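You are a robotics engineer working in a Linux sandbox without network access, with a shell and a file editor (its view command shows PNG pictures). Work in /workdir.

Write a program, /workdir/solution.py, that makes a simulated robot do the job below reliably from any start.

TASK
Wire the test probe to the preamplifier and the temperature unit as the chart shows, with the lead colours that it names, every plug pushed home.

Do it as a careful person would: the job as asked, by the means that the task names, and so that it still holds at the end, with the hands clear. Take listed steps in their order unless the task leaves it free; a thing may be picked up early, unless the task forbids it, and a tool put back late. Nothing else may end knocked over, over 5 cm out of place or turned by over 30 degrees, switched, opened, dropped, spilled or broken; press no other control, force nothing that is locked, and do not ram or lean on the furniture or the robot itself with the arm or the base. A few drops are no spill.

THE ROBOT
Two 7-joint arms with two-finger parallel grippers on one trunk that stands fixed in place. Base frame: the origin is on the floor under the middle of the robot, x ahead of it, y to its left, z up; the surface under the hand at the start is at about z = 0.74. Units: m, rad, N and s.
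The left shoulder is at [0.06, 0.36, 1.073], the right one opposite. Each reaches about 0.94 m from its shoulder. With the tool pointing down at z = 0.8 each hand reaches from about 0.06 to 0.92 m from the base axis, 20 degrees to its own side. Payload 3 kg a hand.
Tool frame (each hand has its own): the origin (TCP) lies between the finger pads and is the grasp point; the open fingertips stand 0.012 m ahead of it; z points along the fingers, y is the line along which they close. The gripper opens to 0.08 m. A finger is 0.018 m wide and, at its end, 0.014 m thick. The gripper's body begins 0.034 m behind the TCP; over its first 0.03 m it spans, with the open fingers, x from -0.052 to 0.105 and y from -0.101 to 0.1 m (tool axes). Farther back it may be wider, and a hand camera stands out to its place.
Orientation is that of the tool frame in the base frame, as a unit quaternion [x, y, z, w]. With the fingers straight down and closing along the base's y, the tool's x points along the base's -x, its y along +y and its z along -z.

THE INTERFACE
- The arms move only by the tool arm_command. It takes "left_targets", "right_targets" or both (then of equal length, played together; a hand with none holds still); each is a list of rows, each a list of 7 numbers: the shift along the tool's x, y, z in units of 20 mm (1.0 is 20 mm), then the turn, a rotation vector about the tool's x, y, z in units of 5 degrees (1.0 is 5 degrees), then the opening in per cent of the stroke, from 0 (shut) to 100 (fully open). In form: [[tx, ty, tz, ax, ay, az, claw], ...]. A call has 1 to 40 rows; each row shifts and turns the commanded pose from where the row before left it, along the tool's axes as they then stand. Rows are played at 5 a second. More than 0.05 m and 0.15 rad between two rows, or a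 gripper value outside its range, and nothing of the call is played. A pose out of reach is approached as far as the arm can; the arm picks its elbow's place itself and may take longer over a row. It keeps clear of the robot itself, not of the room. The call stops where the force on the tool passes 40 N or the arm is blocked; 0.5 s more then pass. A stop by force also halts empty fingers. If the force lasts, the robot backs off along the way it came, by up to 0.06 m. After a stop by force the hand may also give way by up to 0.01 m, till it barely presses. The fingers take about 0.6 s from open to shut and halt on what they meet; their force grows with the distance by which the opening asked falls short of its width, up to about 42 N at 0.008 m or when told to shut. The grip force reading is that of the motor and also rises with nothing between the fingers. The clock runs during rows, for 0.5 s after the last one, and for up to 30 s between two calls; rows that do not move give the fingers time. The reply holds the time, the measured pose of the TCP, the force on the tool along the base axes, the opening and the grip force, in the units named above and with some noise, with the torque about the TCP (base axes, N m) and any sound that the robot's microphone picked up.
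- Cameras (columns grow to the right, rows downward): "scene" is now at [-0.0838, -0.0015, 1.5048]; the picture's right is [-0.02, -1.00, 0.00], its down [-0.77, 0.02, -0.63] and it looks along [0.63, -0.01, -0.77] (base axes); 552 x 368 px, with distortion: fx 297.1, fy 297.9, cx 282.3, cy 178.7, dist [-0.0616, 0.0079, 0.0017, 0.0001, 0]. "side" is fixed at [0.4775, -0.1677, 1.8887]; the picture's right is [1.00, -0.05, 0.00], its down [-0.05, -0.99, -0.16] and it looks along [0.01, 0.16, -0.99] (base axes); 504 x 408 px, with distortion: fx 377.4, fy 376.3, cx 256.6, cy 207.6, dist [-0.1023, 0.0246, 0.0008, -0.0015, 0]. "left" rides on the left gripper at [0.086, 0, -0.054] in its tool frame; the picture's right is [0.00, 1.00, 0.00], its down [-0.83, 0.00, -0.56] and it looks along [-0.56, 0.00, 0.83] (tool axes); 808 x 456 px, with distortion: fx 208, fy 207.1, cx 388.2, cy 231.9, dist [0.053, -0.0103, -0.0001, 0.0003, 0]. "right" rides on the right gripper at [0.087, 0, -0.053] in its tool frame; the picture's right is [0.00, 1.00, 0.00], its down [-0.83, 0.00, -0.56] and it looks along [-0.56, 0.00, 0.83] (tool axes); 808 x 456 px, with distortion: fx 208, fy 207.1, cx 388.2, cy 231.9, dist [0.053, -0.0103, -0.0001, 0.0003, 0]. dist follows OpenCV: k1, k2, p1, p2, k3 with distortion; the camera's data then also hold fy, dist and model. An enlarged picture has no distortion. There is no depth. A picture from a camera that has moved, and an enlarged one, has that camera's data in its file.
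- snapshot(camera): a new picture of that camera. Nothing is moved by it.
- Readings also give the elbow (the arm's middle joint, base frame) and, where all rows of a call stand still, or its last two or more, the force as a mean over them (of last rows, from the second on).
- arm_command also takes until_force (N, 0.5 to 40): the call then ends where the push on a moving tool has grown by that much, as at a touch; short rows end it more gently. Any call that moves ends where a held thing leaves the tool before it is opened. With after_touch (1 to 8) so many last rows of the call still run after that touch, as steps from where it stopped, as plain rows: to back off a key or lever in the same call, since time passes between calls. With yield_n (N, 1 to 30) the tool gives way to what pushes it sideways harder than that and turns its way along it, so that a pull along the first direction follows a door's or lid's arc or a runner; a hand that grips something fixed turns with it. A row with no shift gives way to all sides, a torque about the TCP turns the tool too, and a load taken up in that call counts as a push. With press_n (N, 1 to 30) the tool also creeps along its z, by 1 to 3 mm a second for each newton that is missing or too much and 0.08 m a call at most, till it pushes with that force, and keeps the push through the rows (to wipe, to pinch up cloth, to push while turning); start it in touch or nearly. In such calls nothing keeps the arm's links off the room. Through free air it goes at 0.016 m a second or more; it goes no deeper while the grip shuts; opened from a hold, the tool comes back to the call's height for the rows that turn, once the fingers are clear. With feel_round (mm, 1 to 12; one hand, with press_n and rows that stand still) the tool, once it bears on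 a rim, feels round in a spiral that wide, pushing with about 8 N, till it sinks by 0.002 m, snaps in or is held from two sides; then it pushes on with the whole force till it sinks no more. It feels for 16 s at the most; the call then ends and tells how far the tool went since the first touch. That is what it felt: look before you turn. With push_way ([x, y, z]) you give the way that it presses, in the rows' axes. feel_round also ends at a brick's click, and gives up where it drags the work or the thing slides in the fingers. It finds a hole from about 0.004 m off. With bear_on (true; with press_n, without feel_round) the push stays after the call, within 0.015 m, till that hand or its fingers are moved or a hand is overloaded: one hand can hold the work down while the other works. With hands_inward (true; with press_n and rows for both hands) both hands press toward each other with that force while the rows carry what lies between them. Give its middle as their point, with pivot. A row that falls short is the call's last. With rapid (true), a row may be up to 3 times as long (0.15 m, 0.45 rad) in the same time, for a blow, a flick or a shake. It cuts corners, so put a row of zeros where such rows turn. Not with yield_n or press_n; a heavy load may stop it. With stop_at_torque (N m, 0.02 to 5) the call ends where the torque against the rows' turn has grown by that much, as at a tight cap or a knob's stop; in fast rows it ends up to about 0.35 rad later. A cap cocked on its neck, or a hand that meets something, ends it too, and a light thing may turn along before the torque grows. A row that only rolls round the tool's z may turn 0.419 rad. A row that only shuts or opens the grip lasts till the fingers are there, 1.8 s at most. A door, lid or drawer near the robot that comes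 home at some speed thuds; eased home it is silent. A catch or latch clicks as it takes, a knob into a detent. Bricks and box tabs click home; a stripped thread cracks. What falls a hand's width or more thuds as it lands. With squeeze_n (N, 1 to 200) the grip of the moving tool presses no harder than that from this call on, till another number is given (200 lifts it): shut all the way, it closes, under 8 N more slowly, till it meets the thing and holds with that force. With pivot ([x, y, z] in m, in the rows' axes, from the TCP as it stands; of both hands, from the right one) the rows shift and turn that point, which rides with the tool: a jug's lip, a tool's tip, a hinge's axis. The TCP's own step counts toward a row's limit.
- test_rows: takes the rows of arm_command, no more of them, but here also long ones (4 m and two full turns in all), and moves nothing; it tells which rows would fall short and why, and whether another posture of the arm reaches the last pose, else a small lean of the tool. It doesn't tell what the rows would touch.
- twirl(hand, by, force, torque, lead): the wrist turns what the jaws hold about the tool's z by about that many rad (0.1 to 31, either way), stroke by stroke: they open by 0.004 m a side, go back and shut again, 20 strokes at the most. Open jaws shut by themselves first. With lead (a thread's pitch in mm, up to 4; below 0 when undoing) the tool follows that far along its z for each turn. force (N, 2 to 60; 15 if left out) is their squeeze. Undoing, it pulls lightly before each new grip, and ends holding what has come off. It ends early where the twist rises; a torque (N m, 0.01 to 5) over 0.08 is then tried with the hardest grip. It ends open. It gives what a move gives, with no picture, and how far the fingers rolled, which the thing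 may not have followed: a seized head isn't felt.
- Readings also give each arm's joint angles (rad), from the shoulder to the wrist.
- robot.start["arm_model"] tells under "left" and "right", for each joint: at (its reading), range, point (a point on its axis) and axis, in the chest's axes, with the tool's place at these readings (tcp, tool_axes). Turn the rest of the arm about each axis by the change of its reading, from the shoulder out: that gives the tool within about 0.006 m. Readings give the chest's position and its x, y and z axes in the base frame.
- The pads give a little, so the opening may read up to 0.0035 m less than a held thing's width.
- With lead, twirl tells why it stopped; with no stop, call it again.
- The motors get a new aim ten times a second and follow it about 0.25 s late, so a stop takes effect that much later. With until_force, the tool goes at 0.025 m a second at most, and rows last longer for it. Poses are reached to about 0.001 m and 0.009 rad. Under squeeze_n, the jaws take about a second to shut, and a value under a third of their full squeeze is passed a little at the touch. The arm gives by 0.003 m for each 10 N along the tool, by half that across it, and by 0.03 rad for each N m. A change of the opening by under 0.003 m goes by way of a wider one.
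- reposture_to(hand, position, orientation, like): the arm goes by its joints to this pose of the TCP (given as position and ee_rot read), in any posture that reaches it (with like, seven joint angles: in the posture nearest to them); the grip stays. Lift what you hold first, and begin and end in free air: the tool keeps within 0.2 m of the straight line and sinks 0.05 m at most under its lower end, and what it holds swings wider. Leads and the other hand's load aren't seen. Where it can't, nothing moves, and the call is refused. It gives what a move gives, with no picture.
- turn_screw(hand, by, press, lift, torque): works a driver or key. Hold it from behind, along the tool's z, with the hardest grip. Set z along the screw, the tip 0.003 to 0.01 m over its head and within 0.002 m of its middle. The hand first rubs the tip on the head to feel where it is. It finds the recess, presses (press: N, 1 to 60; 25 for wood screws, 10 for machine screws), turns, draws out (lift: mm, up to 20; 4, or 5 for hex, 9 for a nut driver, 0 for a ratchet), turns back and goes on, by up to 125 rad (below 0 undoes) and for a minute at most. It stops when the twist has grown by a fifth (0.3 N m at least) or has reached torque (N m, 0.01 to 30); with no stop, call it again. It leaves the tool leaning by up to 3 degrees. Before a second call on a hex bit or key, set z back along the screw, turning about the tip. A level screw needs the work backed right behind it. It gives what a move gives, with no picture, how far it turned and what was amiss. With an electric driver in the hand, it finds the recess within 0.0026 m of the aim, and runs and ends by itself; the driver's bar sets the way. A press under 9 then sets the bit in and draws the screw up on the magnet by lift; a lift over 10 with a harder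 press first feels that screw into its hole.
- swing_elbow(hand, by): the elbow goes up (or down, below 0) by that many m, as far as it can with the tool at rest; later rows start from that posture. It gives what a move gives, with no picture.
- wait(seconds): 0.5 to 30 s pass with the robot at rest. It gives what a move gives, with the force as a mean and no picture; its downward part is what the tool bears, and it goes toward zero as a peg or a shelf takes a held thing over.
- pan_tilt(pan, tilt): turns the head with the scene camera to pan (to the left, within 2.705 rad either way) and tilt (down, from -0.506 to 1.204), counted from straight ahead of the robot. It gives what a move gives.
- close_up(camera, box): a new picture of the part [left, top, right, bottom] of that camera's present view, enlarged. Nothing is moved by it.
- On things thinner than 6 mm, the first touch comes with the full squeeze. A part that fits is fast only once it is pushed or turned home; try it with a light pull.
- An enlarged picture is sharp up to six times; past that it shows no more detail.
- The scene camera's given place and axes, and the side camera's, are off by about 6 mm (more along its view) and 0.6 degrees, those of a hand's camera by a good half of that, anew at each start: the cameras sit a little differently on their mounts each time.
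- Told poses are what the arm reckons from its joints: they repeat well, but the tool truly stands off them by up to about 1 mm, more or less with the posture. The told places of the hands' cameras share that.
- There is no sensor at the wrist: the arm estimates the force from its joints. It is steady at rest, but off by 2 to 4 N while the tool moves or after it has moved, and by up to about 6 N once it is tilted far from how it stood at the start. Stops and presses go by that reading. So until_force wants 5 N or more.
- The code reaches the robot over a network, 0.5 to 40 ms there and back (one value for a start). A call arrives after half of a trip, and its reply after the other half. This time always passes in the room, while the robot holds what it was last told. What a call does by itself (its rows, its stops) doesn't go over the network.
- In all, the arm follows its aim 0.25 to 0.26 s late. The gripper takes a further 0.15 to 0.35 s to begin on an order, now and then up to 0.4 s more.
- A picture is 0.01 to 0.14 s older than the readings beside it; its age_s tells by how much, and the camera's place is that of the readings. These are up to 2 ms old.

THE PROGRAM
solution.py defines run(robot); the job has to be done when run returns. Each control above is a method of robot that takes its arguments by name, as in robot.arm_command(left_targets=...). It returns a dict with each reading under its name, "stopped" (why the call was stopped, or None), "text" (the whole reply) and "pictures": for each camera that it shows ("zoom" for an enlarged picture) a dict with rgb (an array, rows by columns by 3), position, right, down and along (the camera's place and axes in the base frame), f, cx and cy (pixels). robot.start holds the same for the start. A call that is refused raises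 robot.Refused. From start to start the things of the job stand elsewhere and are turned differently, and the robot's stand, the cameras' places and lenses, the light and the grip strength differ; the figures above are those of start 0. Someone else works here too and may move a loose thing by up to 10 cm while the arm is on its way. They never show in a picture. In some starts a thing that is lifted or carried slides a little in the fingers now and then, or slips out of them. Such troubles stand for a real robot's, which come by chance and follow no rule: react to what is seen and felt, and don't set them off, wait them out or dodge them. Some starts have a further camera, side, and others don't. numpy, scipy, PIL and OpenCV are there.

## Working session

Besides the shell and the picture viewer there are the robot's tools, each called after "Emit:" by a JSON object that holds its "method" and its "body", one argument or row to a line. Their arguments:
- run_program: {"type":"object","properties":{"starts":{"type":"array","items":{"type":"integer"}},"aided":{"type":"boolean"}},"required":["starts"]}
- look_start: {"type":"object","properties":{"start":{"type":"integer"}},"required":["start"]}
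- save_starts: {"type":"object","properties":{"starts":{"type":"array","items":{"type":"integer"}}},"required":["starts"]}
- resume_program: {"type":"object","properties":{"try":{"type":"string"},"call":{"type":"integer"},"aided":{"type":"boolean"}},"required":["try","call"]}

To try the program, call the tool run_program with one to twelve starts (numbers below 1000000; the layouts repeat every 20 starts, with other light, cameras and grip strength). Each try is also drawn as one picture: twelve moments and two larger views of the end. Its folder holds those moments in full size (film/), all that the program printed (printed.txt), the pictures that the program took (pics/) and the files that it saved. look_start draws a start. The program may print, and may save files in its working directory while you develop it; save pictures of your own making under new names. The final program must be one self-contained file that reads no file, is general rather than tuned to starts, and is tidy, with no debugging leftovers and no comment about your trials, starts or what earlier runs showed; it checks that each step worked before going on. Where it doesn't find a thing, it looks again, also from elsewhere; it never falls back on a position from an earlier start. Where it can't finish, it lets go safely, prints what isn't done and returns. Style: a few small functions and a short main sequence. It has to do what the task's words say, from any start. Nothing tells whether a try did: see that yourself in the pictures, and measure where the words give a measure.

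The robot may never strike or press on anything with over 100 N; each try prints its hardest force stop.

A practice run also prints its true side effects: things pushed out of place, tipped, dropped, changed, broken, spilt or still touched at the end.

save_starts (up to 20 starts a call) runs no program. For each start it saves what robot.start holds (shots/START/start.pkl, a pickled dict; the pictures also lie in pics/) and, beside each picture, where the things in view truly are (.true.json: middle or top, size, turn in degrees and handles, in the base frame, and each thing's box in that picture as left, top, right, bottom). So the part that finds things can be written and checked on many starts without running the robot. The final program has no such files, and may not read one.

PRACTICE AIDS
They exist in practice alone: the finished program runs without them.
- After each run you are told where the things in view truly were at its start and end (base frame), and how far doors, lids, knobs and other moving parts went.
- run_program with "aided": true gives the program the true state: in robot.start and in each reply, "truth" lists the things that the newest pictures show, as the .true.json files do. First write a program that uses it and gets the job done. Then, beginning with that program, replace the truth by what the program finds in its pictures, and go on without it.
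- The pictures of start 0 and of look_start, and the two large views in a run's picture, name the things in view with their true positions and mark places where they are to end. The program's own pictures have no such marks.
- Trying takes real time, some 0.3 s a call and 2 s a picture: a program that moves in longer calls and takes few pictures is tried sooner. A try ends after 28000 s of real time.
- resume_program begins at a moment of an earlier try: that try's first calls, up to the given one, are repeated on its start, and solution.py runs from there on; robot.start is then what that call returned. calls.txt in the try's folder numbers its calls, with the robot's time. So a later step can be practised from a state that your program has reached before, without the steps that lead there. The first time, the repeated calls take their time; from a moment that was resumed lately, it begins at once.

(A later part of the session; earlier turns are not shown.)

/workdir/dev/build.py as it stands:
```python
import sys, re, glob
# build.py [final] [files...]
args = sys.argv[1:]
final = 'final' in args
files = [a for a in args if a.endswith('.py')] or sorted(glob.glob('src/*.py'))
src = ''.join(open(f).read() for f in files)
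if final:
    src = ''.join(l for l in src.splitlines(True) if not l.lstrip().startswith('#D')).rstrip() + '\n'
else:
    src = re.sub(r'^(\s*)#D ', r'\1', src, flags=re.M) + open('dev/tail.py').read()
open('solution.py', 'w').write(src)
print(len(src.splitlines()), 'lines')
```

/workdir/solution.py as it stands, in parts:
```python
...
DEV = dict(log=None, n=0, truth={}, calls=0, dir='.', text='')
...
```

View /workdir/runs/036_start112/film.png

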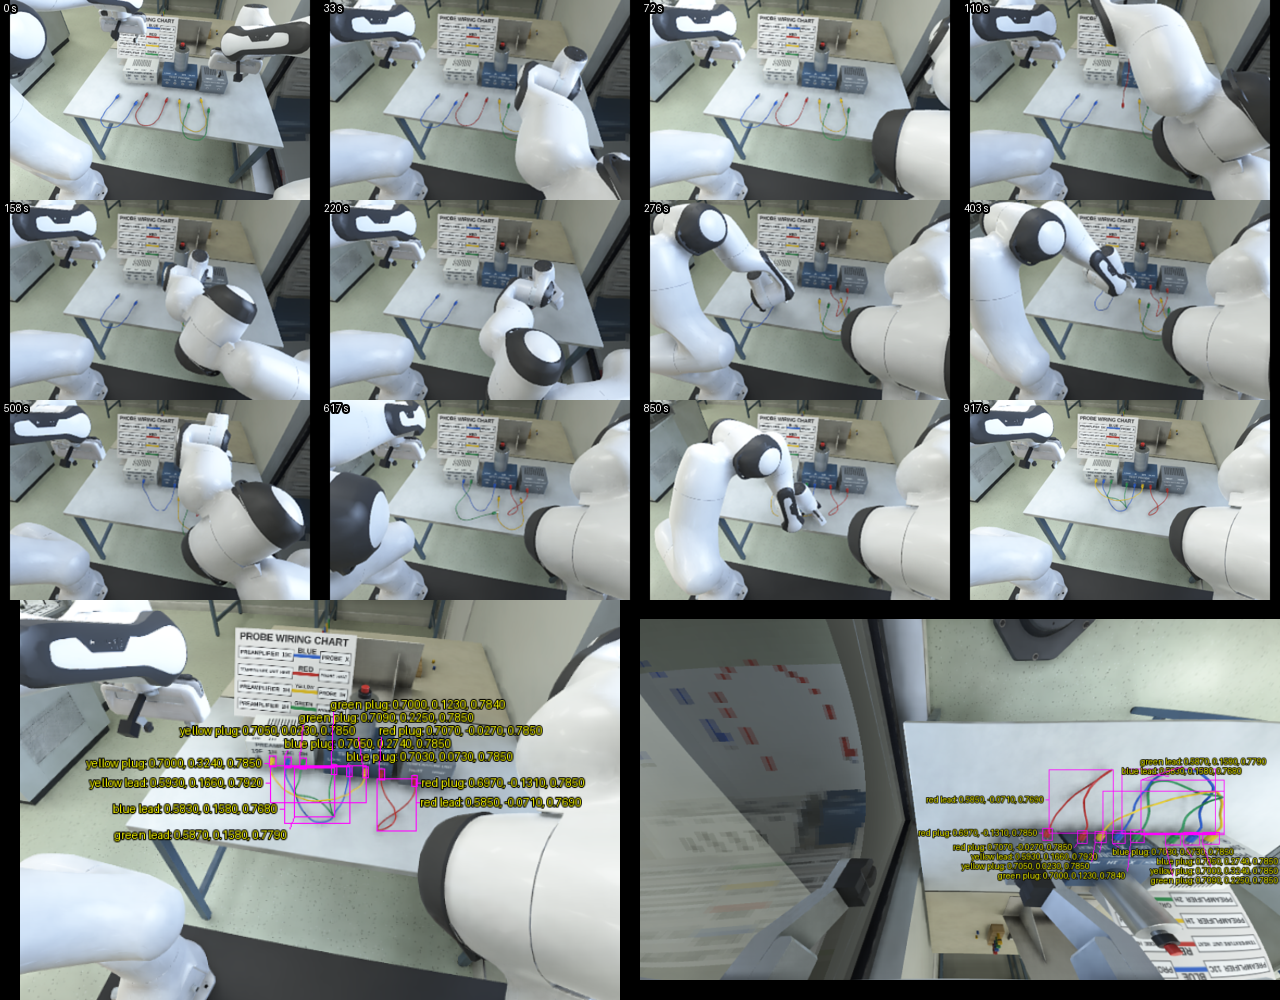

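```bash
cd /workdir && grep -n "SEATED" runs/036_start112/log.txt | tail -9; ls runs/036_start112/pics | tail -8; cat dev/pic.py
```

```text
681:[551] SEATED green (-0.0001 -0.0004 0.0000 y-0.5 p-0.0 r0.0) 0.4089 T[ 0.6  0.3 -0. ] y-1 tilt89
682:[551] SEATED yellow (-0.0007 -0.0003 0.0000 y0.8 p-0.0 r0.0) 0.3998 T[-0.1 -0.3 -0. ] y0 tilt90
683:[551] SEATED blue (-0.0007 -0.0004 0.0000 y0.2 p-0.0 r0.0) 0.3977 T[ 0.7 -0.6 -0. ] y0 tilt90
687:[556] SEATED green (-0.0017 -0.0004 0.0000 y1.5 p-0.0 r0.0) 0.4381 T[ 0.8  0.1 -1.1] y16 tilt93
688:[556] SEATED yellow (-0.0007 0.0001 0.0000 y-0.7 p-0.0 r0.0) 0.4363 T[ 0.3 -0.1 -0.1] y-1 tilt91
689:[556] SEATED red (-0.0006 -0.0003 0.0000 y0.2 p-0.0 r0.0) 0.4491 T[-0.4 -0.1 -0.1] y-0 tilt90
690:[556] SEATED blue (-0.0006 0.0000 0.0000 y-0.4 p-0.0 r0.0) 0.3029 T[ 1.1 -0.  -0.1] y-179 tilt91
694:[561] SEATED red (-0.0008 0.0004 0.0000 y-0.7 p-0.0 r0.0) 0.4777 T[ 0.7 -0.  -0.1] y-180 tilt90
574_zoom.json
574_zoom.png
600_zoom.json
600_zoom.png
605_zoom.json
605_zoom.png
610_zoom.json
610_zoom.png
import sys; sys.path.insert(0,'dev')
from rp import *
# pic.py cols width run:call[,call...] ...   montage of the first picture at or after each call (negative: at or before)
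cols,w=int(sys.argv[1]),int(sys.argv[2]); ims=[]
for a in sys.argv[3:]:
    run,calls=a.split(':'); run=run.replace('/','_start'); rec=list(records('runs/'+run))
    for c in calls.split(','):
        i=abs(int(c)); st=-1 if c[0]=='-' else 1; i=min(i,len(rec)-1)
        while not rec[i][2]['pictures']: i+=st
        p=list(dec(rec[i][2])['pictures'].values())[0]['rgb']
        s=min(w/p.shape[1],w*0.565/p.shape[0]); p=cv2.resize(p,None,fx=s,fy=s,interpolation=cv2.INTER_AREA)[::-1,::-1]
        im=np.zeros((int(w*0.565)+2,w+2,3),np.uint8); im[:p.shape[0],:p.shape[1]]=p
        cv2.putText(im,f'{run[:3]}/{run[9:]}:{i}',(4,16),0,0.5,(255,0,255),1); ims.append(im)
while len(ims)%cols: ims.append(ims[0]*0)
cv2.imwrite('v/m.jpg',np.vstack([np.hstack(ims[i:i+cols]) for i in range(0,len(ims),cols)])[...,::-1])
```

```bash
cd /workdir && python3 dev/pic.py 1 1200 036_start112:555,-444 && grep -n "green" runs/036_start112/log.txt | sed -n 1,200p | grep -E "SEATED|SIGHT|LAID|STANCE" | tail; awk '/^\[38[0-9]\]|^\[39[0-9]\]|^\[40[0-9]\]|^\[41[0-2]\]/' runs/036_start112/log.txt | grep -E "push|SIGHT|STANCE" | head -30
```

```text
681:[551] SEATED green (-0.0001 -0.0004 0.0000 y-0.5 p-0.0 r0.0) 0.4089 T[ 0.6  0.3 -0. ] y-1 tilt89
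687:[556] SEATED green (-0.0017 -0.0004 0.0000 y1.5 p-0.0 r0.0) 0.4381 T[ 0.8  0.1 -1.1] y16 tilt93
[387] SIGHT (-0.0000 0.0000 -0.0000 y0.0 p2.0 r0.0) 1.406 true in hand T[ 2.4  0.6 -1.3] y22 tilt94
[387] STANCE (0.6903 0.1227 0.7927 y3.0 p23.0 r-0.0) 0.0063
[390] push 15.4 0.0 [0. 0.] 
[391] push 13.5 -0.0 [ 0.8 -1. ] 
[392] push 11.3 -0.1 [ 1.3 -0.5] 
[393] push 9.7 1.5 [ 1.2 -0.8] 
[394] push 8.2 2.7 [ 0.8 -0.4] 
[395] push 6.5 6.2 [0.7 1.1] 
[396] push 6.1 7.7 [1.3 1. ] 
[397] push 5.9 8.7 [1.  1.4] 
[398] push 5.4 10.3 [0.6 1.4] 
[399] push 3.9 8.3 [0.1 0.6] 
[400] push 2.5 7.6 [ 0.4 -0.1] snap
[401] push 1.9 8.3 [ 0.  -0.5] 
[402] push 1.5 9.5 [0.4 0. ] 
[403] push 1.5 12.7 [0.7 0.4] 
```

View /workdir/v/m.jpg

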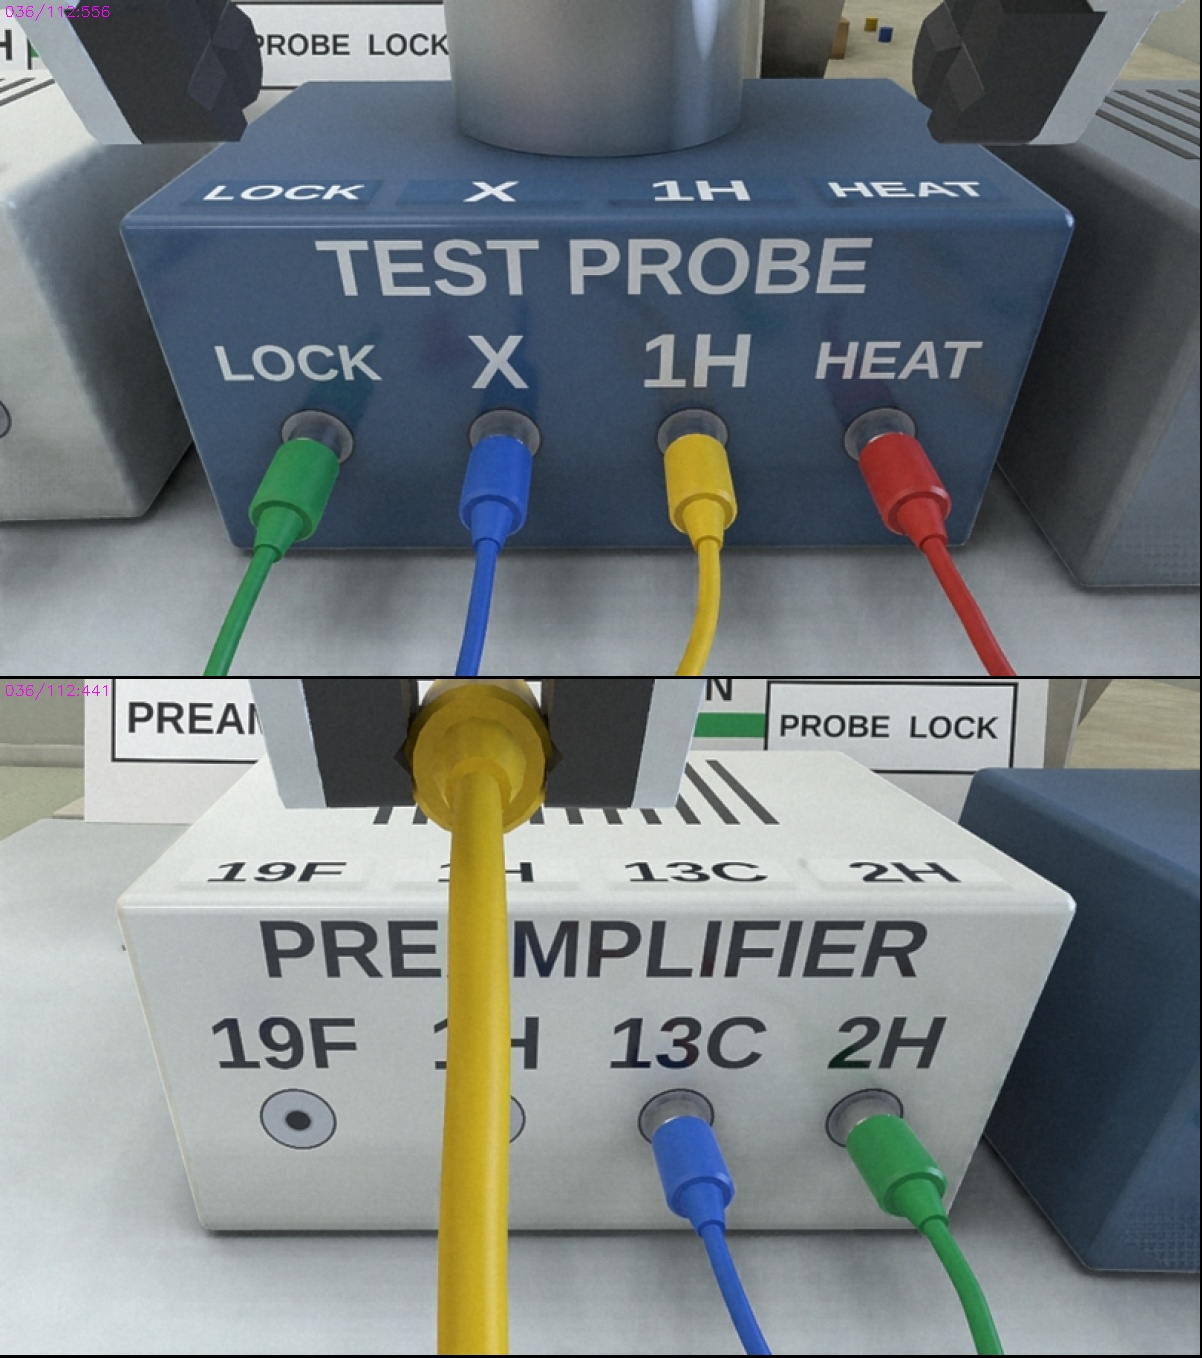

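```bash
cd /workdir && python3 dev/build.py final && python3 - <<'E'
import ast,re,collections
s=open('solution.py').read()
t=ast.parse(s)
print('max len',max(map(len,s.splitlines())))
names=collections.Counter(re.findall(r'[A-Za-z_][A-Za-z_0-9]*',s))
for n in ast.walk(t):
    if isinstance(n,(ast.FunctionDef,ast.ClassDef)) and names[n.name]<2: print('unused def',n.name)
    if isinstance(n,ast.Name) and isinstance(n.ctx,ast.Store) and names[n.id]<2: print('unused',n.id)
    if isinstance(n,ast.alias) and names[(n.asname or n.name)]<2: print('unused import',n.name)
for f in ast.walk(t):
    if isinstance(f,ast.FunctionDef):
        st={n.id for n in ast.walk(f) if isinstance(n,ast.Name) and isinstance(n.ctx,ast.Store)}|{a.arg for a in f.args.args}
        ld={n.id for n in ast.walk(f) if isinstance(n,ast.Name) and isinstance(n.ctx,ast.Load)}
        if st-ld-{'_','self'}: print(f.name,st-ld-{'_','self'})
print([ (f.name,f.end_lineno-f.lineno+1) for f in ast.walk(t) if isinstance(f,ast.FunctionDef) and f.end_lineno-f.lineno>22])
print(re.findall(r'.*(?:open\(|log\(|DEV|truth|print\().*',s))
E
python3 -m pyflakes solution.py 2>&1 | head; python3 -c "import solution; print('ok')"; md5sum solution.py
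```

```text
1292 lines
max len 120
unused def run
[('look_down', 24), ('free_place', 28), ('choose', 24), ('plug_in', 28)]
['    shade = np.log(cv2.GaussianBlur(grey, (0, 0), 0.8) + 20)', '    shade = cv2.GaussianBlur(np.log(view.tint(socket.colour) + 0.08), (0, 0), 1)', '        print("Not done:", snag)']
python3.13: No module named pyflakes
ok
422a619ea24db775e81c34920b9cefea  solution.py
```

Emit:
{"method": "run_program", "body": {
  "starts": [60,61,62,63,64,65,66,67,68,69,70,71]
}}

```text
start 60: the program ran to its end; ended at 829 s after 490 calls; force stops 0; side effects: none; picture: runs/037_start60/film.png
truly, at the start (base frame, m): blue lead middle [0.381, 0.193, 0.743]; blue plug middle [0.485, 0.294, 0.748], turned -73.0 degrees; blue plug middle [0.525, 0.169, 0.748], turned -73.0 degrees; red lead middle [0.399, 0.036, 0.743]; red plug middle [0.539, 0.076, 0.748], turned -101.0 degrees; red plug middle [0.513, -0.054, 0.748], turned -102.0 degrees; yellow lead middle [0.363, -0.054, 0.744]; yellow plug middle [0.497, -0.01, 0.748], turned -100.0 degrees; yellow plug middle [0.484, -0.141, 0.748], turned -99.0 degrees; green lead middle [0.413, -0.199, 0.743]; green plug middle [0.562, -0.177, 0.748], turned -113.0 degrees; green plug middle [0.511, -0.298, 0.748], turned -113.0 degrees; preamplifier middle [0.699, 0.181, 0.793], turned -82.0 degrees; temperature unit middle [0.724, -0.322, 0.793], turned -105.0 degrees; test probe middle [0.707, -0.088, 0.88], turned -85.0 degrees; wiring chart middle [0.899, 0.19, 0.903], turned -90.0 degrees
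truly, at the end (base frame, m): blue lead middle [0.496, 0.029, 0.758]; blue plug middle [0.613, 0.144, 0.785], turned -82.0 degrees; blue plug middle [0.62, -0.07, 0.785], turned -85.0 degrees; red lead middle [0.511, -0.223, 0.759]; red plug middle [0.628, -0.17, 0.785], turned -85.0 degrees; red plug middle [0.646, -0.265, 0.785], turned -104.0 degrees; yellow lead middle [0.512, 0.027, 0.759]; yellow plug middle [0.606, 0.193, 0.785], turned -82.0 degrees; yellow plug middle [0.625, -0.12, 0.785], turned -85.0 degrees; green lead middle [0.491, 0.02, 0.761]; green plug middle [0.62, 0.094, 0.785], turned -82.0 degrees; green plug middle [0.615, -0.021, 0.785], turned -85.0 degrees; temperature unit middle [0.724, -0.322, 0.793], turned -105.0 degrees

start 61: the program ran to its end; ended at 1294 s after 763 calls; force stops 0; side effects: none; picture: runs/037_start61/film.png
truly, at the start (base frame, m): blue lead middle [0.326, 0.208, 0.744]; blue plug middle [0.454, 0.279, 0.748], turned -88.0 degrees; blue plug middle [0.458, 0.148, 0.748], turned -88.0 degrees; red lead middle [0.371, 0.117, 0.743]; red plug middle [0.501, 0.183, 0.748], turned -90.0 degrees; red plug middle [0.501, 0.051, 0.748], turned -90.0 degrees; yellow lead middle [0.412, -0.161, 0.744]; yellow plug middle [0.476, -0.028, 0.748], turned -54.0 degrees; yellow plug middle [0.554, -0.136, 0.748], turned -54.0 degrees; green lead middle [0.409, -0.252, 0.743]; green plug middle [0.537, -0.183, 0.748], turned -88.0 degrees; green plug middle [0.541, -0.315, 0.748], turned -89.0 degrees; temperature unit middle [0.693, -0.233, 0.793], turned -104.0 degrees; test probe middle [0.705, 0.015, 0.88], turned -90.0 degrees; preamplifier middle [0.707, 0.287, 0.793], turned -89.0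 degrees
truly, at the end (base frame, m): blue lead middle [0.499, 0.146, 0.757]; blue plug middle [0.617, 0.259, 0.785], turned -88.0 degrees; blue plug middle [0.62, 0.04, 0.785], turned -90.0 degrees; red lead middle [0.49, -0.108, 0.758]; red plug middle [0.62, -0.06, 0.784], turned -92.0 degrees; red plug middle [0.612, -0.178, 0.785], turned -103.0 degrees; yellow lead middle [0.519, 0.142, 0.776]; yellow plug middle [0.616, 0.309, 0.785], turned 92.0 degrees; yellow plug middle [0.62, -0.01, 0.785], turned -89.0 degrees; green lead middle [0.492, 0.144, 0.773]; green plug middle [0.62, 0.09, 0.784], turned 91.0 degrees; green plug middle [0.618, 0.209, 0.785], turned -88.0 degrees; preamplifier middle [0.707, 0.287, 0.793], turned -89.0 degrees

start 62: the program ran to its end; ended at 885 s after 541 calls; force stops 0; side effects: none; picture: runs/037_start62/film.png
truly, at the start (base frame, m): blue lead middle [0.311, 0.259, 0.743]; blue plug middle [0.447, 0.31, 0.748], turned -96.0 degrees; blue plug middle [0.433, 0.179, 0.748], turned -96.0 degrees; red lead middle [0.384, 0.001, 0.744]; red plug middle [0.526, 0.049, 0.748], turned -97.0 degrees; red plug middle [0.497, -0.087, 0.748], turned -100.0 degrees; yellow lead middle [0.378, -0.137, 0.743]; yellow plug middle [0.48, -0.031, 0.748], turned -72.0 degrees; yellow plug middle [0.522, -0.161, 0.748], turned -72.0 degrees; green lead middle [0.319, -0.238, 0.744]; green plug middle [0.463, -0.218, 0.748], turned -109.0 degrees; green plug middle [0.421, -0.343, 0.748], turned -110.0 degrees; preamplifier middle [0.643, 0.243, 0.793], turned -81.0 degrees; wiring chart middle [0.847, 0.207, 0.903], turned -91.0 degrees; temperature unit middle [0.668, -0.257, 0.793], turned -98.0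 degrees; test probe middle [0.664, -0.012, 0.88], turned -91.0 degrees
truly, at the end (base frame, m): blue lead middle [0.447, 0.095, 0.757]; blue plug middle [0.558, 0.203, 0.785], turned -81.0 degrees; blue plug middle [0.579, 0.015, 0.785], turned -91.0 degrees; red lead middle [0.454, -0.138, 0.759]; red plug middle [0.577, -0.085, 0.784], turned -91.0 degrees; red plug middle [0.583, -0.21, 0.785], turned -97.0 degrees; yellow lead middle [0.453, 0.101, 0.761]; yellow plug middle [0.55, 0.253, 0.785], turned -80.0 degrees; yellow plug middle [0.578, -0.035, 0.785], turned -92.0 degrees; green lead middle [0.448, 0.087, 0.764]; green plug middle [0.58, 0.065, 0.785], turned 89.0 degrees; green plug middle [0.566, 0.154, 0.785], turned 100.0 degrees; preamplifier middle [0.644, 0.243, 0.793], turned -81.0 degrees; temperature unit middle [0.668, -0.257, 0.793], turned -98.0 degrees

start 63: the program ran to its end; ended at 860 s after 522 calls; force stops 0; side effects: none; picture: runs/037_start63/film.png
truly, at the start (base frame, m): blue lead middle [0.341, 0.323, 0.743]; blue plug middle [0.436, 0.433, 0.748], turned -68.0 degrees; blue plug middle [0.486, 0.311, 0.748], turned -68.0 degrees; red lead middle [0.301, 0.009, 0.743]; red plug middle [0.406, 0.112, 0.748], turned -73.0 degrees; red plug middle [0.443, -0.014, 0.748], turned -75.0 degrees; yellow lead middle [0.401, -0.001, 0.744]; yellow plug middle [0.517, 0.086, 0.748], turned -81.0 degrees; yellow plug middle [0.54, -0.044, 0.748], turned -80.0 degrees; green lead middle [0.324, -0.237, 0.743]; green plug middle [0.412, -0.121, 0.748], turned -64.0 degrees; green plug middle [0.47, -0.24, 0.748], turned -64.0 degrees; temperature unit middle [0.658, -0.146, 0.793], turned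 -89.0 degrees; test probe middle [0.658, 0.083, 0.88], turned -89.0 degrees; preamplifier middle [0.651, 0.335, 0.793], turned -88.0 degrees
truly, at the end (base frame, m): blue lead middle [0.448, 0.187, 0.76]; blue plug middle [0.573, 0.107, 0.784], turned 92.0 degrees; blue plug middle [0.562, 0.308, 0.785], turned -88.0 degrees; red lead middle [0.445, -0.049, 0.758]; red plug middle [0.574, 0.007, 0.785], turned -90.0 degrees; red plug middle [0.568, -0.113, 0.785], turned -89.0 degrees; yellow lead middle [0.458, 0.206, 0.766]; yellow plug middle [0.56, 0.357, 0.785], turned -87.0 degrees; yellow plug middle [0.573, 0.057, 0.785], turned -90.0 degrees; green lead middle [0.453, 0.226, 0.771]; green plug middle [0.563, 0.258, 0.785], turned 91.0 degrees; green plug middle [0.572, 0.157, 0.785], turned -90.0 degrees; preamplifier middle [0.651, 0.335, 0.793], turned -88.0 degrees

start 64: the program ran to its end; ended at 1000 s after 564 calls; force stops 0; side effects: none; picture: runs/037_start64/film.png
truly, at the start (base frame, m): blue lead middle [0.38, 0.239, 0.743]; blue plug middle [0.504, 0.314, 0.748], turned -86.0 degrees; blue plug middle [0.514, 0.183, 0.748], turned -86.0 degrees; red lead middle [0.408, -0.072, 0.743]; red plug middle [0.535, -0.002, 0.748], turned -88.0 degrees; red plug middle [0.54, -0.134, 0.748], turned -88.0 degrees; yellow lead middle [0.391, -0.161, 0.744]; yellow plug middle [0.513, -0.081, 0.748], turned -83.0 degrees; yellow plug middle [0.527, -0.212, 0.748], turned -84.0 degrees; green lead middle [0.342, -0.339, 0.743]; green plug middle [0.483, -0.302, 0.748], turned -102.0 degrees; green plug middle [0.455, -0.431, 0.748], turned -102.0 degrees; wiring chart middle [0.844, 0.148, 0.903], turned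 -89.0 degrees; preamplifier middle [0.646, 0.173, 0.793], turned -95.0 degrees; temperature unit middle [0.646, -0.33, 0.793], turned -95.0 degrees; test probe middle [0.655, -0.085, 0.88], turned -90.0 degrees
truly, at the end (base frame, m): blue lead middle [0.443, 0.051, 0.756]; blue plug middle [0.554, 0.156, 0.785], turned -95.0 degrees; blue plug middle [0.57, -0.06, 0.785], turned -90.0 degrees; red lead middle [0.438, -0.223, 0.759]; red plug middle [0.57, -0.16, 0.785], turned -90.0 degrees; red plug middle [0.559, -0.287, 0.785], turned -95.0 degrees; yellow lead middle [0.462, 0.049, 0.761]; yellow plug middle [0.559, 0.206, 0.785], turned -94.0 degrees; yellow plug middle [0.57, -0.11, 0.785], turned -91.0 degrees; green lead middle [0.433, 0.042, 0.765]; green plug middle [0.57, -0.01, 0.785], turned 90.0 degrees; green plug middle [0.549, 0.106, 0.785], turned 85.0 degrees; temperature unit middle [0.646, -0.33, 0.793], turned -95.0 degrees

start 65: the program ran to its end; ended at 810 s after 500 calls; force stops 0; side effects: none; picture: runs/037_start65/film.png
truly, at the start (base frame, m): blue lead middle [0.413, 0.264, 0.743]; blue plug middle [0.505, 0.377, 0.748], turned -66.0 degrees; blue plug middle [0.558, 0.256, 0.748], turned -66.0 degrees; red lead middle [0.378, 0.07, 0.743]; red plug middle [0.469, 0.163, 0.748], turned -80.0 degrees; red plug middle [0.538, 0.036, 0.748], turned -81.0 degrees; yellow lead middle [0.389, 0.066, 0.744]; yellow plug middle [0.533, 0.082, 0.748], turned -110.0 degrees; yellow plug middle [0.489, -0.042, 0.748], turned -111.0 degrees; green lead middle [0.391, -0.22, 0.743]; green plug middle [0.523, -0.158, 0.748], turned -92.0 degrees; green plug middle [0.519, -0.29, 0.748], turned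 -92.0 degrees; temperature unit middle [0.716, -0.231, 0.793], turned -104.0 degrees; test probe middle [0.68, 0.017, 0.88], turned -88.0 degrees; preamplifier middle [0.691, 0.264, 0.793], turned -93.0 degrees
truly, at the end (base frame, m): blue lead middle [0.476, 0.143, 0.758]; blue plug middle [0.599, 0.244, 0.785], turned -93.0 degrees; blue plug middle [0.593, 0.039, 0.785], turned -88.0 degrees; red lead middle [0.492, -0.116, 0.759]; red plug middle [0.597, -0.061, 0.785], turned -88.0 degrees; red plug middle [0.637, -0.175, 0.785], turned -104.0 degrees; yellow lead middle [0.493, 0.143, 0.758]; yellow plug middle [0.602, 0.293, 0.785], turned -92.0 degrees; yellow plug middle [0.595, -0.011, 0.785], turned -89.0 degrees; green lead middle [0.467, 0.138, 0.775]; green plug middle [0.591, 0.089, 0.785], turned 92.0 degrees; green plug middle [0.597, 0.194, 0.785], turned -92.0 degrees; preamplifier middle [0.691, 0.264, 0.793], turned -93.0 degrees

start 66: the program ran to its end; ended at 1163 s after 697 calls; force stops 0; side effects: none; picture: runs/037_start66/film.png
truly, at the start (base frame, m): blue lead middle [0.379, 0.308, 0.743]; blue plug middle [0.49, 0.402, 0.748], turned -77.0 degrees; blue plug middle [0.52, 0.274, 0.748], turned -77.0 degrees; red lead middle [0.382, 0.103, 0.743]; red plug middle [0.501, 0.187, 0.748], turned -82.0 degrees; red plug middle [0.52, 0.056, 0.748], turned -82.0 degrees; yellow lead middle [0.324, 0.011, 0.744]; yellow plug middle [0.439, 0.099, 0.748], turned -78.0 degrees; yellow plug middle [0.464, -0.029, 0.748], turned -79.0 degrees; green lead middle [0.306, -0.263, 0.743]; green plug middle [0.42, -0.174, 0.748], turned -79.0 degrees; green plug middle [0.446, -0.303, 0.748], turned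 -79.0 degrees; temperature unit middle [0.698, -0.225, 0.793], turned -109.0 degrees; preamplifier middle [0.639, 0.277, 0.793], turned -89.0 degrees; test probe middle [0.651, 0.013, 0.88], turned -94.0 degrees; wiring chart middle [0.844, 0.294, 0.903], turned -91.0 degrees
truly, at the end (base frame, m): blue lead middle [0.438, 0.135, 0.759]; blue plug middle [0.568, 0.044, 0.784], turned 88.0 degrees; blue plug middle [0.549, 0.25, 0.784], turned -89.0 degrees; red lead middle [0.47, -0.106, 0.758]; red plug middle [0.561, -0.056, 0.785], turned -94.0 degrees; red plug middle [0.624, -0.162, 0.785], turned -108.0 degrees; yellow lead middle [0.45, 0.148, 0.766]; yellow plug middle [0.549, 0.3, 0.785], turned -88.0 degrees; yellow plug middle [0.564, -0.006, 0.785], turned -94.0 degrees; green lead middle [0.434, 0.15, 0.76]; green plug middle [0.55, 0.2, 0.785], turned -89.0 degrees; green plug middle [0.572, 0.094, 0.785], turned -94.0 degrees; preamplifier middle [0.64, 0.277, 0.793], turned -89.0 degrees

start 67: the program ran to its end; ended at 1015 s after 585 calls; force stops 0; side effects: none; picture: runs/037_start67/film.png
truly, at the start (base frame, m): blue lead middle [0.306, 0.261, 0.744]; blue plug middle [0.399, 0.374, 0.748], turned -67.0 degrees; blue plug middle [0.451, 0.252, 0.748], turned -64.0 degrees; red lead middle [0.391, 0.152, 0.743]; red plug middle [0.526, 0.2, 0.748], turned -100.0 degrees; red plug middle [0.512, 0.069, 0.748], turned -95.0 degrees; yellow lead middle [0.359, -0.031, 0.743]; yellow plug middle [0.495, 0.021, 0.748], turned -96.0 degrees; yellow plug middle [0.481, -0.111, 0.748], turned -96.0 degrees; green lead middle [0.37, -0.231, 0.743]; green plug middle [0.515, -0.218, 0.748], turned -112.0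 degrees; green plug middle [0.466, -0.341, 0.748], turned -112.0 degrees; temperature unit middle [0.659, -0.219, 0.793], turned -108.0 degrees; test probe middle [0.664, 0.015, 0.88], turned -87.0 degrees; preamplifier middle [0.662, 0.265, 0.793], turned -93.0 degrees; wiring chart middle [0.849, 0.29, 0.903], turned -90.0 degrees
truly, at the end (base frame, m): blue lead middle [0.451, 0.132, 0.768]; blue plug middle [0.569, 0.244, 0.784], turned -93.0 degrees; blue plug middle [0.578, 0.035, 0.784], turned -87.0 degrees; red lead middle [0.459, -0.087, 0.777]; red plug middle [0.583, -0.158, 0.785], turned -107.0 degrees; red plug middle [0.583, -0.065, 0.785], turned 92.0 degrees; yellow lead middle [0.473, 0.139, 0.759]; yellow plug middle [0.573, 0.294, 0.785], turned -92.0 degrees; yellow plug middle [0.58, -0.015, 0.784], turned -88.0 degrees; green lead middle [0.444, 0.143, 0.763]; green plug middle [0.575, 0.085, 0.785], turned -87.0 degrees; green plug middle [0.568, 0.195, 0.785], turned 87.0 degrees; preamplifier middle [0.662, 0.265, 0.793], turned -93.0 degrees; temperature unit middle [0.659, -0.219, 0.793], turned -108.0 degrees

start 68: the program ran to its end; ended at 1044 s after 597 calls; force stops 0; side effects: none; picture: runs/037_start68/film.png
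truly, at the start (base frame, m): blue lead middle [0.4, 0.164, 0.744]; blue plug middle [0.533, 0.199, 0.748], turned -104.0 degrees; blue plug middle [0.521, 0.072, 0.748], turned -103.0 degrees; red lead middle [0.484, 0.158, 0.743]; red plug middle [0.619, 0.208, 0.748], turned -100.0 degrees; red plug middle [0.605, 0.076, 0.748], turned -96.0 degrees; yellow lead middle [0.441, -0.04, 0.743]; yellow plug middle [0.572, 0.025, 0.748], turned -91.0 degrees; yellow plug middle [0.57, -0.107, 0.748], turned -91.0 degrees; green lead middle [0.471, -0.335, 0.743]; green plug middle [0.574, -0.232, 0.748], turned -72.0 degrees; green plug middle [0.615, -0.358, 0.748], turned -72.0 degrees; preamplifier middle [0.754, 0.231, 0.793], turned -87.0 degrees; test probe middle [0.766, -0.03, 0.88], turned -92.0 degrees
truly, at the end (base frame, m): blue lead middle [0.584, 0.071, 0.76]; blue plug middle [0.682, -0.003, 0.785], turned -92.0 degrees; blue plug middle [0.665, 0.201, 0.784], turned -87.0 degrees; red lead middle [0.575, -0.164, 0.758]; red plug middle [0.679, -0.103, 0.784], turned -92.0 degrees; red plug middle [0.722, -0.218, 0.785], turned -89.0 degrees; yellow lead middle [0.565, 0.096, 0.765]; yellow plug middle [0.663, 0.251, 0.785], turned -87.0 degrees; yellow plug middle [0.68, -0.053, 0.785], turned -92.0 degrees; green lead middle [0.548, 0.095, 0.759]; green plug middle [0.667, 0.152, 0.785], turned -87.0 degrees; green plug middle [0.683, 0.047, 0.785], turned -91.0 degrees

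start 69: the program ran to its end; ended at 862 s after 524 calls; force stops 0; side effects: none; picture: runs/037_start69/film.png
truly, at the start (base frame, m): blue lead middle [0.356, 0.175, 0.743]; blue plug middle [0.493, 0.222, 0.748], turned -98.0 degrees; blue plug middle [0.475, 0.091, 0.748], turned -98.0 degrees; red lead middle [0.324, -0.054, 0.744]; red plug middle [0.461, 0.022, 0.748], turned -85.0 degrees; red plug middle [0.446, -0.124, 0.748], turned -88.0 degrees; yellow lead middle [0.357, -0.168, 0.743]; yellow plug middle [0.448, -0.053, 0.748], turned -68.0 degrees; yellow plug middle [0.502, -0.175, 0.748], turned -65.0 degrees; green lead middle [0.341, -0.392, 0.743]; green plug middle [0.483, -0.361, 0.748], turned -105.0 degrees; green plug middle [0.45, -0.488, 0.748], turned -105.0 degrees; preamplifier middle [0.636, 0.139, 0.793], turned -84.0 degrees; test probe middle [0.646, -0.115, 0.88], turned -86.0 degrees; wiring chart middle [0.835, 0.148, 0.903], turned -89.0 degrees; temperature unit middle [0.656, -0.36, 0.793], turned -93.0 degrees
truly, at the end (base frame, m): blue lead middle [0.432, -0.004, 0.759]; blue plug middle [0.549, 0.104, 0.785], turned -84.0 degrees; blue plug middle [0.56, -0.095, 0.785], turned -86.0 degrees; red lead middle [0.44, -0.262, 0.759]; red plug middle [0.566, -0.195, 0.785], turned -86.0 degrees; red plug middle [0.567, -0.321, 0.785], turned -93.0 degrees; yellow lead middle [0.448, 0.003, 0.762]; yellow plug middle [0.563, -0.145, 0.785], turned -87.0 degrees; yellow plug middle [0.544, 0.154, 0.785], turned 96.0 degrees; green lead middle [0.429, -0.004, 0.778]; green plug middle [0.557, -0.045, 0.785], turned -86.0 degrees; green plug middle [0.554, 0.055, 0.785], turned 96.0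 degrees; temperature unit middle [0.656, -0.36, 0.793], turned -93.0 degrees

start 70: the program ran to its end; ended at 114 s after 101 calls; force stops 0; side effects: none; picture: runs/037_start70/film.png
truly, at the start (base frame, m): blue lead middle [0.27, 0.158, 0.741]; blue plug middle [0.415, 0.154, 0.748], turned -118.0 degrees; blue plug middle [0.353, 0.038, 0.748], turned -118.0 degrees; red lead middle [0.329, -0.016, 0.743]; red plug middle [0.444, 0.073, 0.748], turned -79.0 degrees; red plug middle [0.469, -0.056, 0.748], turned -79.0 degrees; yellow lead middle [0.356, -0.155, 0.743]; yellow plug middle [0.492, -0.106, 0.748], turned -97.0 degrees; yellow plug middle [0.476, -0.237, 0.748], turned -97.0 degrees; green lead middle [0.423, -0.386, 0.743]; green plug middle [0.558, -0.333, 0.748], turned -96.0 degrees; green plug middle [0.545, -0.465, 0.748], turned -96.0 degrees; wiring chart middle [0.848, 0.177, 0.903], turned -91.0 degrees; preamplifier middle [0.639, 0.166, 0.793], turned -90.0 degrees; test probe middle [0.655, -0.085, 0.88], turned -90.0 degrees; temperature unit middle [0.737, -0.305, 0.793], turned -100.0 degrees
truly, at the end (base frame, m): blue lead middle [0.27, 0.158, 0.741]; blue plug middle [0.415, 0.154, 0.748], turned -118.0 degrees; blue plug middle [0.353, 0.038, 0.748], turned -118.0 degrees; red lead middle [0.329, -0.016, 0.743]; red plug middle [0.444, 0.073, 0.748], turned -79.0 degrees; red plug middle [0.469, -0.056, 0.748], turned -79.0 degrees; yellow lead middle [0.356, -0.155, 0.743]; yellow plug middle [0.492, -0.106, 0.748], turned -97.0 degrees; yellow plug middle [0.476, -0.237, 0.748], turned -97.0 degrees; green lead middle [0.423, -0.386, 0.743]; green plug middle [0.558, -0.333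, 0.748], turned -96.0 degrees; green plug middle [0.545, -0.465, 0.748], turned -96.0 degrees
Not done: the chart could not be read

start 71: the program ran to its end; ended at 1176 s after 662 calls; force stops 0; side effects: none; picture: runs/037_start71/film.png
truly, at the start (base frame, m): blue lead middle [0.478, 0.134, 0.744]; blue plug middle [0.549, 0.246, 0.748], turned -69.0 degrees; blue plug middle [0.638, 0.136, 0.748], turned -65.0 degrees; red lead middle [0.471, 0.122, 0.743]; red plug middle [0.599, 0.189, 0.748], turned -89.0 degrees; red plug middle [0.601, 0.057, 0.748], turned -89.0 degrees; yellow lead middle [0.508, -0.047, 0.743]; yellow plug middle [0.649, -0.01, 0.748], turned -102.0 degrees; yellow plug middle [0.62, -0.139, 0.748], turned -102.0 degrees; green lead middle [0.437, -0.239, 0.742]; green plug middle [0.572, -0.184, 0.748], turned -94.0 degrees; green plug middle [0.562, -0.314, 0.748], turned -94.0 degrees; temperature unit middle [0.822, -0.192, 0.793], turned -90.0 degrees; test probe middle [0.779, 0.031, 0.88], turned -90.0 degrees
truly, at the end (base frame, m): blue lead middle [0.583, 0.154, 0.758]; blue plug middle [0.715, 0.257, 0.785], turned -80.0 degrees; blue plug middle [0.694, 0.057, 0.785], turned -90.0 degrees; red lead middle [0.602, -0.121, 0.773]; red plug middle [0.693, -0.044, 0.784], turned -88.0 degrees; red plug middle [0.732, -0.157, 0.785], turned 90.0 degrees; yellow lead middle [0.591, 0.151, 0.767]; yellow plug middle [0.707, 0.306, 0.784], turned -81.0 degrees; yellow plug middle [0.694, 0.007, 0.785], turned -90.0 degrees; green lead middle [0.583, 0.146, 0.764]; green plug middle [0.694, 0.107, 0.785], turned 89.0 degrees; green plug middle [0.724, 0.207, 0.785], turned 99.0 degrees
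```

```bash
cd /workdir && md5sum solution.py && ls runs/037_start70 runs/037_start70/pics && cat runs/037_start70/printed.txt && cut -c1-140 runs/037_start70/calls.txt | grep -n close_up
```

```text
422a619ea24db775e81c34920b9cefea  solution.py
runs/037_start70:
calls.txt
film
film.png
pics
printed.txt
solution.py

runs/037_start70/pics:
000_left.json
000_left.png
000_right.json
000_right.png
000_scene.json
000_scene.png
000_side.json
000_side.png
007_zoom.json
007_zoom.png
013_zoom.json
013_zoom.png
021_zoom.json
021_zoom.png
027_zoom.json
027_zoom.png
033_zoom.json
033_zoom.png
039_zoom.json
039_zoom.png
045_zoom.json
045_zoom.png
051_zoom.json
051_zoom.png
057_zoom.json
057_zoom.png
062_zoom.json
062_zoom.png
068_zoom.json
068_zoom.png
074_zoom.json
074_zoom.png
080_zoom.json
080_zoom.png
086_zoom.json
086_zoom.png
092_zoom.json
092_zoom.png
098_zoom.json
098_zoom.png
104_zoom.json
104_zoom.png
109_zoom.json
109_zoom.png
115_zoom.json
115_zoom.png
Not done: the chart could not be read
7:7 4.8 s close_up
12:12 8.1 s close_up
19:19 15.6 s close_up
24:24 26.0 s close_up
29:29 36.5 s close_up
34:34 42.6 s close_up
39:39 49.1 s close_up
44:44 53.6 s close_up
49:49 58.4 s close_up
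54:54 63.2 s close_up
59:59 69.5 s close_up
64:64 75.2 s close_up
69:69 79.6 s close_up
74:74 84.9 s close_up
79:79 91.0 s close_up
84:84 96.0 s close_up
89:89 101.6 s close_up
94:94 106.4 s close_up
99:99 111.4 s close_up
```

View /workdir/runs/037_start70/film.png

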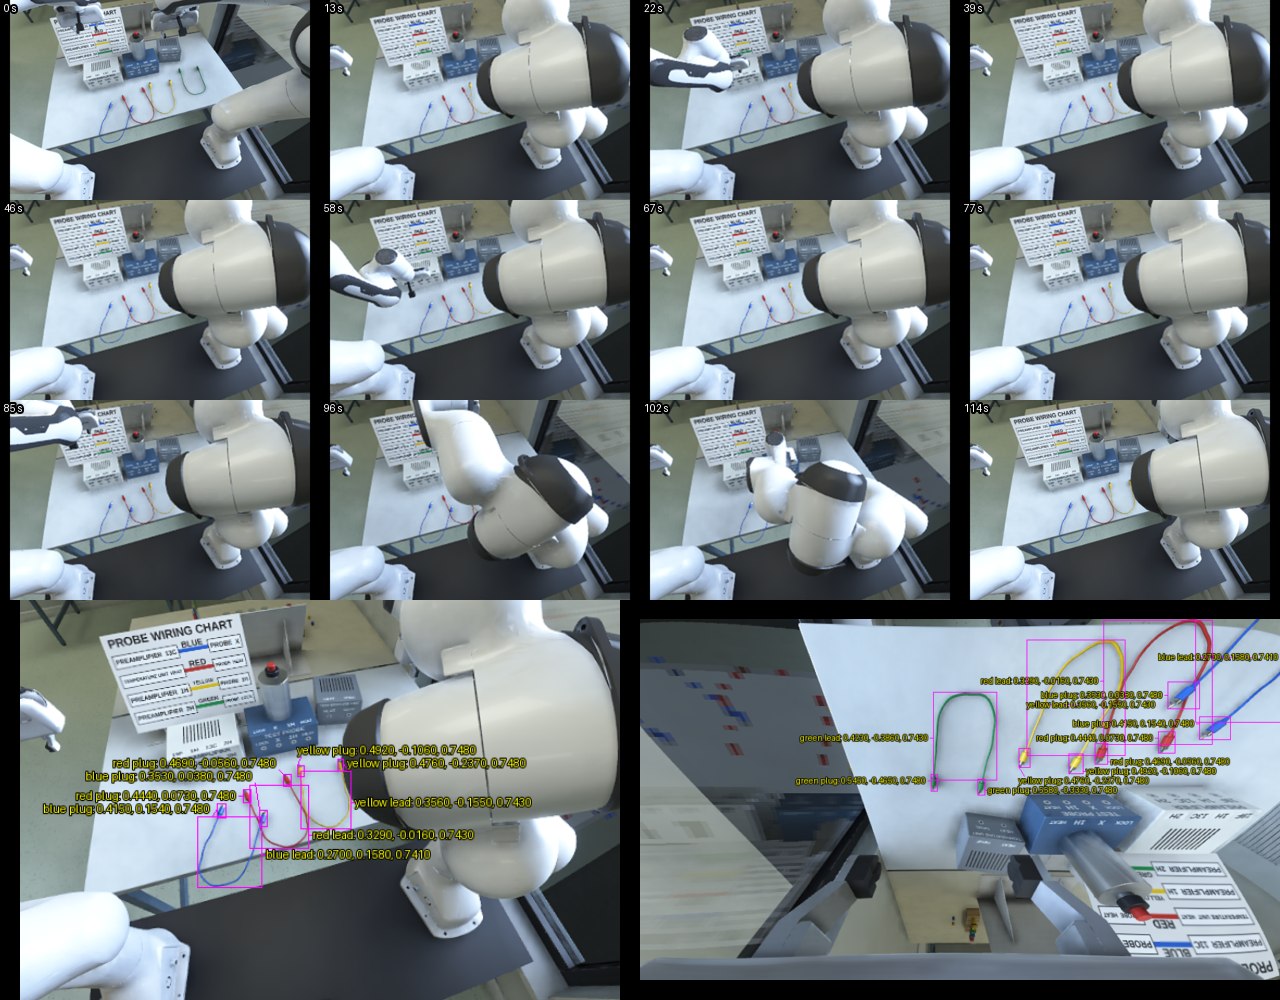

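```bash
cd /workdir && python3 - <<'E'
import cv2,numpy as np,glob
fs=sorted(glob.glob('runs/037_start70/pics/*_zoom.png'))[:12]
ims=[]
for f in fs:
    p=cv2.imread(f); s=min(520/p.shape[1],294/p.shape[0]); print(f,p.shape)
    p=cv2.resize(p,None,fx=s,fy=s,interpolation=cv2.INTER_AREA)[::-1,::-1]
    im=np.zeros((296,522,3),np.uint8); im[:p.shape[0],:p.shape[1]]=p
    cv2.putText(im,f[-12:-9],(4,16),0,0.5,(255,0,255),1); ims.append(im)
cv2.imwrite('v/m.jpg',np.vstack([np.hstack(ims[i:i+3]) for i in range(0,12,3)]))
E
cat dev/rp.py; cat dev/tail.py | head -80; cat runs/037_start70/pics/051_zoom.json
```

```text
runs/037_start70/pics/007_zoom.png (455, 808, 3)
runs/037_start70/pics/013_zoom.png (455, 808, 3)
runs/037_start70/pics/021_zoom.png (455, 808, 3)
runs/037_start70/pics/027_zoom.png (455, 808, 3)
runs/037_start70/pics/033_zoom.png (455, 808, 3)
runs/037_start70/pics/039_zoom.png (455, 808, 3)
runs/037_start70/pics/045_zoom.png (455, 808, 3)
runs/037_start70/pics/051_zoom.png (455, 808, 3)
runs/037_start70/pics/057_zoom.png (455, 808, 3)
runs/037_start70/pics/062_zoom.png (455, 808, 3)
runs/037_start70/pics/068_zoom.png (455, 808, 3)
runs/037_start70/pics/074_zoom.png (455, 808, 3)
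import sys, pickle, os, glob, json, cv2, numpy as np
sys.path.insert(0, '/workdir')
def records(path):
    f = open(path + '/rec.pkl', 'rb')
    while True:
        try: yield pickle.load(f)
        except EOFError: return
def dec(r):
    return dict(r, pictures={c: dict(p, rgb=cv2.imdecode(p['rgb'], 1)) for c, p in r['pictures'].items()})
class End(BaseException): pass
class Replay:
    replay = True
    class Refused(Exception): pass
    def __init__(s, path, S, until=10**9):
        s.rec = list(records(path)); s.start = dec(s.rec[0][2]); s.i = 0; s.S = S; s.until = until
    def __getattr__(s, name):
        def call(**kw):
            s.i += 1
            if s.i >= min(len(s.rec), s.until + 1) or s.rec[s.i][0] != name: raise End(f'at {s.i}: {name} vs {s.rec[s.i][0] if s.i < len(s.rec) else None}')
            s.S.DEV['calls'] = s.i
            r = dec(s.rec[s.i][2])
            if 'truth' in r: s.S.DEV['truth'] = r['truth']
            s.S.DEV['reply'] = r; s.S.DEV['text'] = r.get('text', '')
            return r
        return call
def replay(path, until=10**9, out=None):
    import solution as S
    os.makedirs('/workdir/v/rp', exist_ok=True)
    S.DEV.update(log=out or sys.stdout, dir='/workdir/v/rp')
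    try: S.run(Replay(path, S, until))
    except End as e: print('END', e, file=S.DEV['log'])
if __name__ == '__main__':
    for f in glob.glob('/workdir/v/rp/*'): os.remove(f)
    replay(sys.argv[1], int(sys.argv[2]) if len(sys.argv) > 2 else 10**9)

# ======================== development only
import pickle as _pickle, traceback as _tb, time as _time
np.set_printoptions(precision=4, suppress=True, linewidth=200)
DEV = dict(log=None, n=0, truth={}, calls=0, dir='.', text='')
def log(*a):
    a = [round(float(x), 4) if isinstance(x, (float, np.floating)) else x for x in a]
    print(f"[{DEV['calls']}]", *a, file=DEV['log'], flush=True)
def pp(pose):
    y, p, r = Rotation.from_matrix(pose[:3, :3]).as_euler('ZYX', degrees=True)
    return f"({pose[0,3]:.4f} {pose[1,3]:.4f} {pose[2,3]:.4f} y{y:.1f} p{-p:.1f} r{r:.1f})"
def log_reply(hand, r):
    extra = ' '.join(f'{k}={r[k]}' for k in r if k not in DEV['keys'] and k != 'truth' and 'allow a turn' not in k and 'mean' not in k and 'stop' not in k)
    log(f"   t={r['time']:.1f} {hand.side[0]} {pp(hand.pose)} err={np.round((spot(hand.pose)-spot(hand.goal))*1000,1)} F={np.round(hand.force,1)} w={hand.width} q={np.round(r[hand.side+'_joint angles'],1).tolist()} {(r['stopped'] or '')[:90]} {extra}")
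def save_image(name, im):
    im = np.clip(im, 0, 255).astype(np.uint8)
    DEV['n'] += 1
    cv2.imwrite(f"{DEV['dir']}/d{DEV['calls']:03d}_{name}.jpg", im[..., ::-1] if im.ndim == 3 else im)
def true_pose(t):
    return frame(*t['centre'], t['yaw'] + 90, 0)
class Recorder:
    def __init__(s, robot):
        s._r = robot; s.start = robot.start; s.Refused = robot.Refused
        s._f = open('rec.pkl', 'wb'); s._put('start', {}, robot.start)
    def _put(s, name, kw, r):
        r = dict(r); r['pictures'] = {c: dict(p, rgb=cv2.imencode('.png', p['rgb'])[1]) for c, p in r.get('pictures', {}).items()}
        _pickle.dump((name, kw, r), s._f); s._f.flush()
    def __getattr__(s, name):
        def call(**kw):
            DEV['calls'] += 1
            r = getattr(s._r, name)(**kw); s._put(name, kw, r)
            if 'truth' in r: DEV['truth'] = r['truth']
            DEV['text'] = r.get('text', ''); DEV['reply'] = r
            return r
        return call
_run = run
def run(robot):
    DEV['keys'] = set(robot.start); DEV['calls'] = 0
    if type(robot).__name__ != 'Replay':
        DEV['log'] = open('log.txt', 'w'); robot = Recorder(robot)
    t0 = _time.process_time()
    try: _run(robot)
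    except Exception:
        log(_tb.format_exc()); print(_tb.format_exc()[-600:])
    log('cpu', _time.process_time() - t0)
def truth_of(colour, pose):
    ts = [t for t in DEV['truth'] if t['name'] == colour + ' plug']
    if not ts: return 'no truth'
    t = min(ts, key=lambda t: norm(np.array(t['centre']) - spot(pose)))
    e = inv(pose) @ frame(*t['centre'], t['yaw'] + 90, 90 - t.get('tilt', 0))
    return f"T{np.round(spot(e) * 1000, 1)} y{heading(e):.0f} tilt{t.get('tilt')}"
def keep(name, view, extra=None):
    _pickle.dump((cv2.imencode('.png', view.rgb.clip(0, 255).astype(np.uint8))[1], view.pose, view.lens, (DEV['truth'], extra)), open(f"{DEV['dir']}/{name}.view", 'wb'))
def truths(colour):
    return ' '.join(f"({t['centre'][0]:.3f} {t['centre'][1]:.3f} {t['centre'][2]:.3f} y{(t['yaw']+270)%360-180:.0f} t{t.get('tilt')})" for t in DEV['truth'] if t['name'] == colour + ' plug')
{"position": [0.4311, 0.1649, 1.2331], "right": [-0.0035, 1.0, -0.0005], "down": [0.5104, 0.0022, 0.8599], "along": [0.8599, 0.0028, -0.5104], "f": 678.9, "cx": 404.6, "cy": 291.7, "age_s": 0.041}
```

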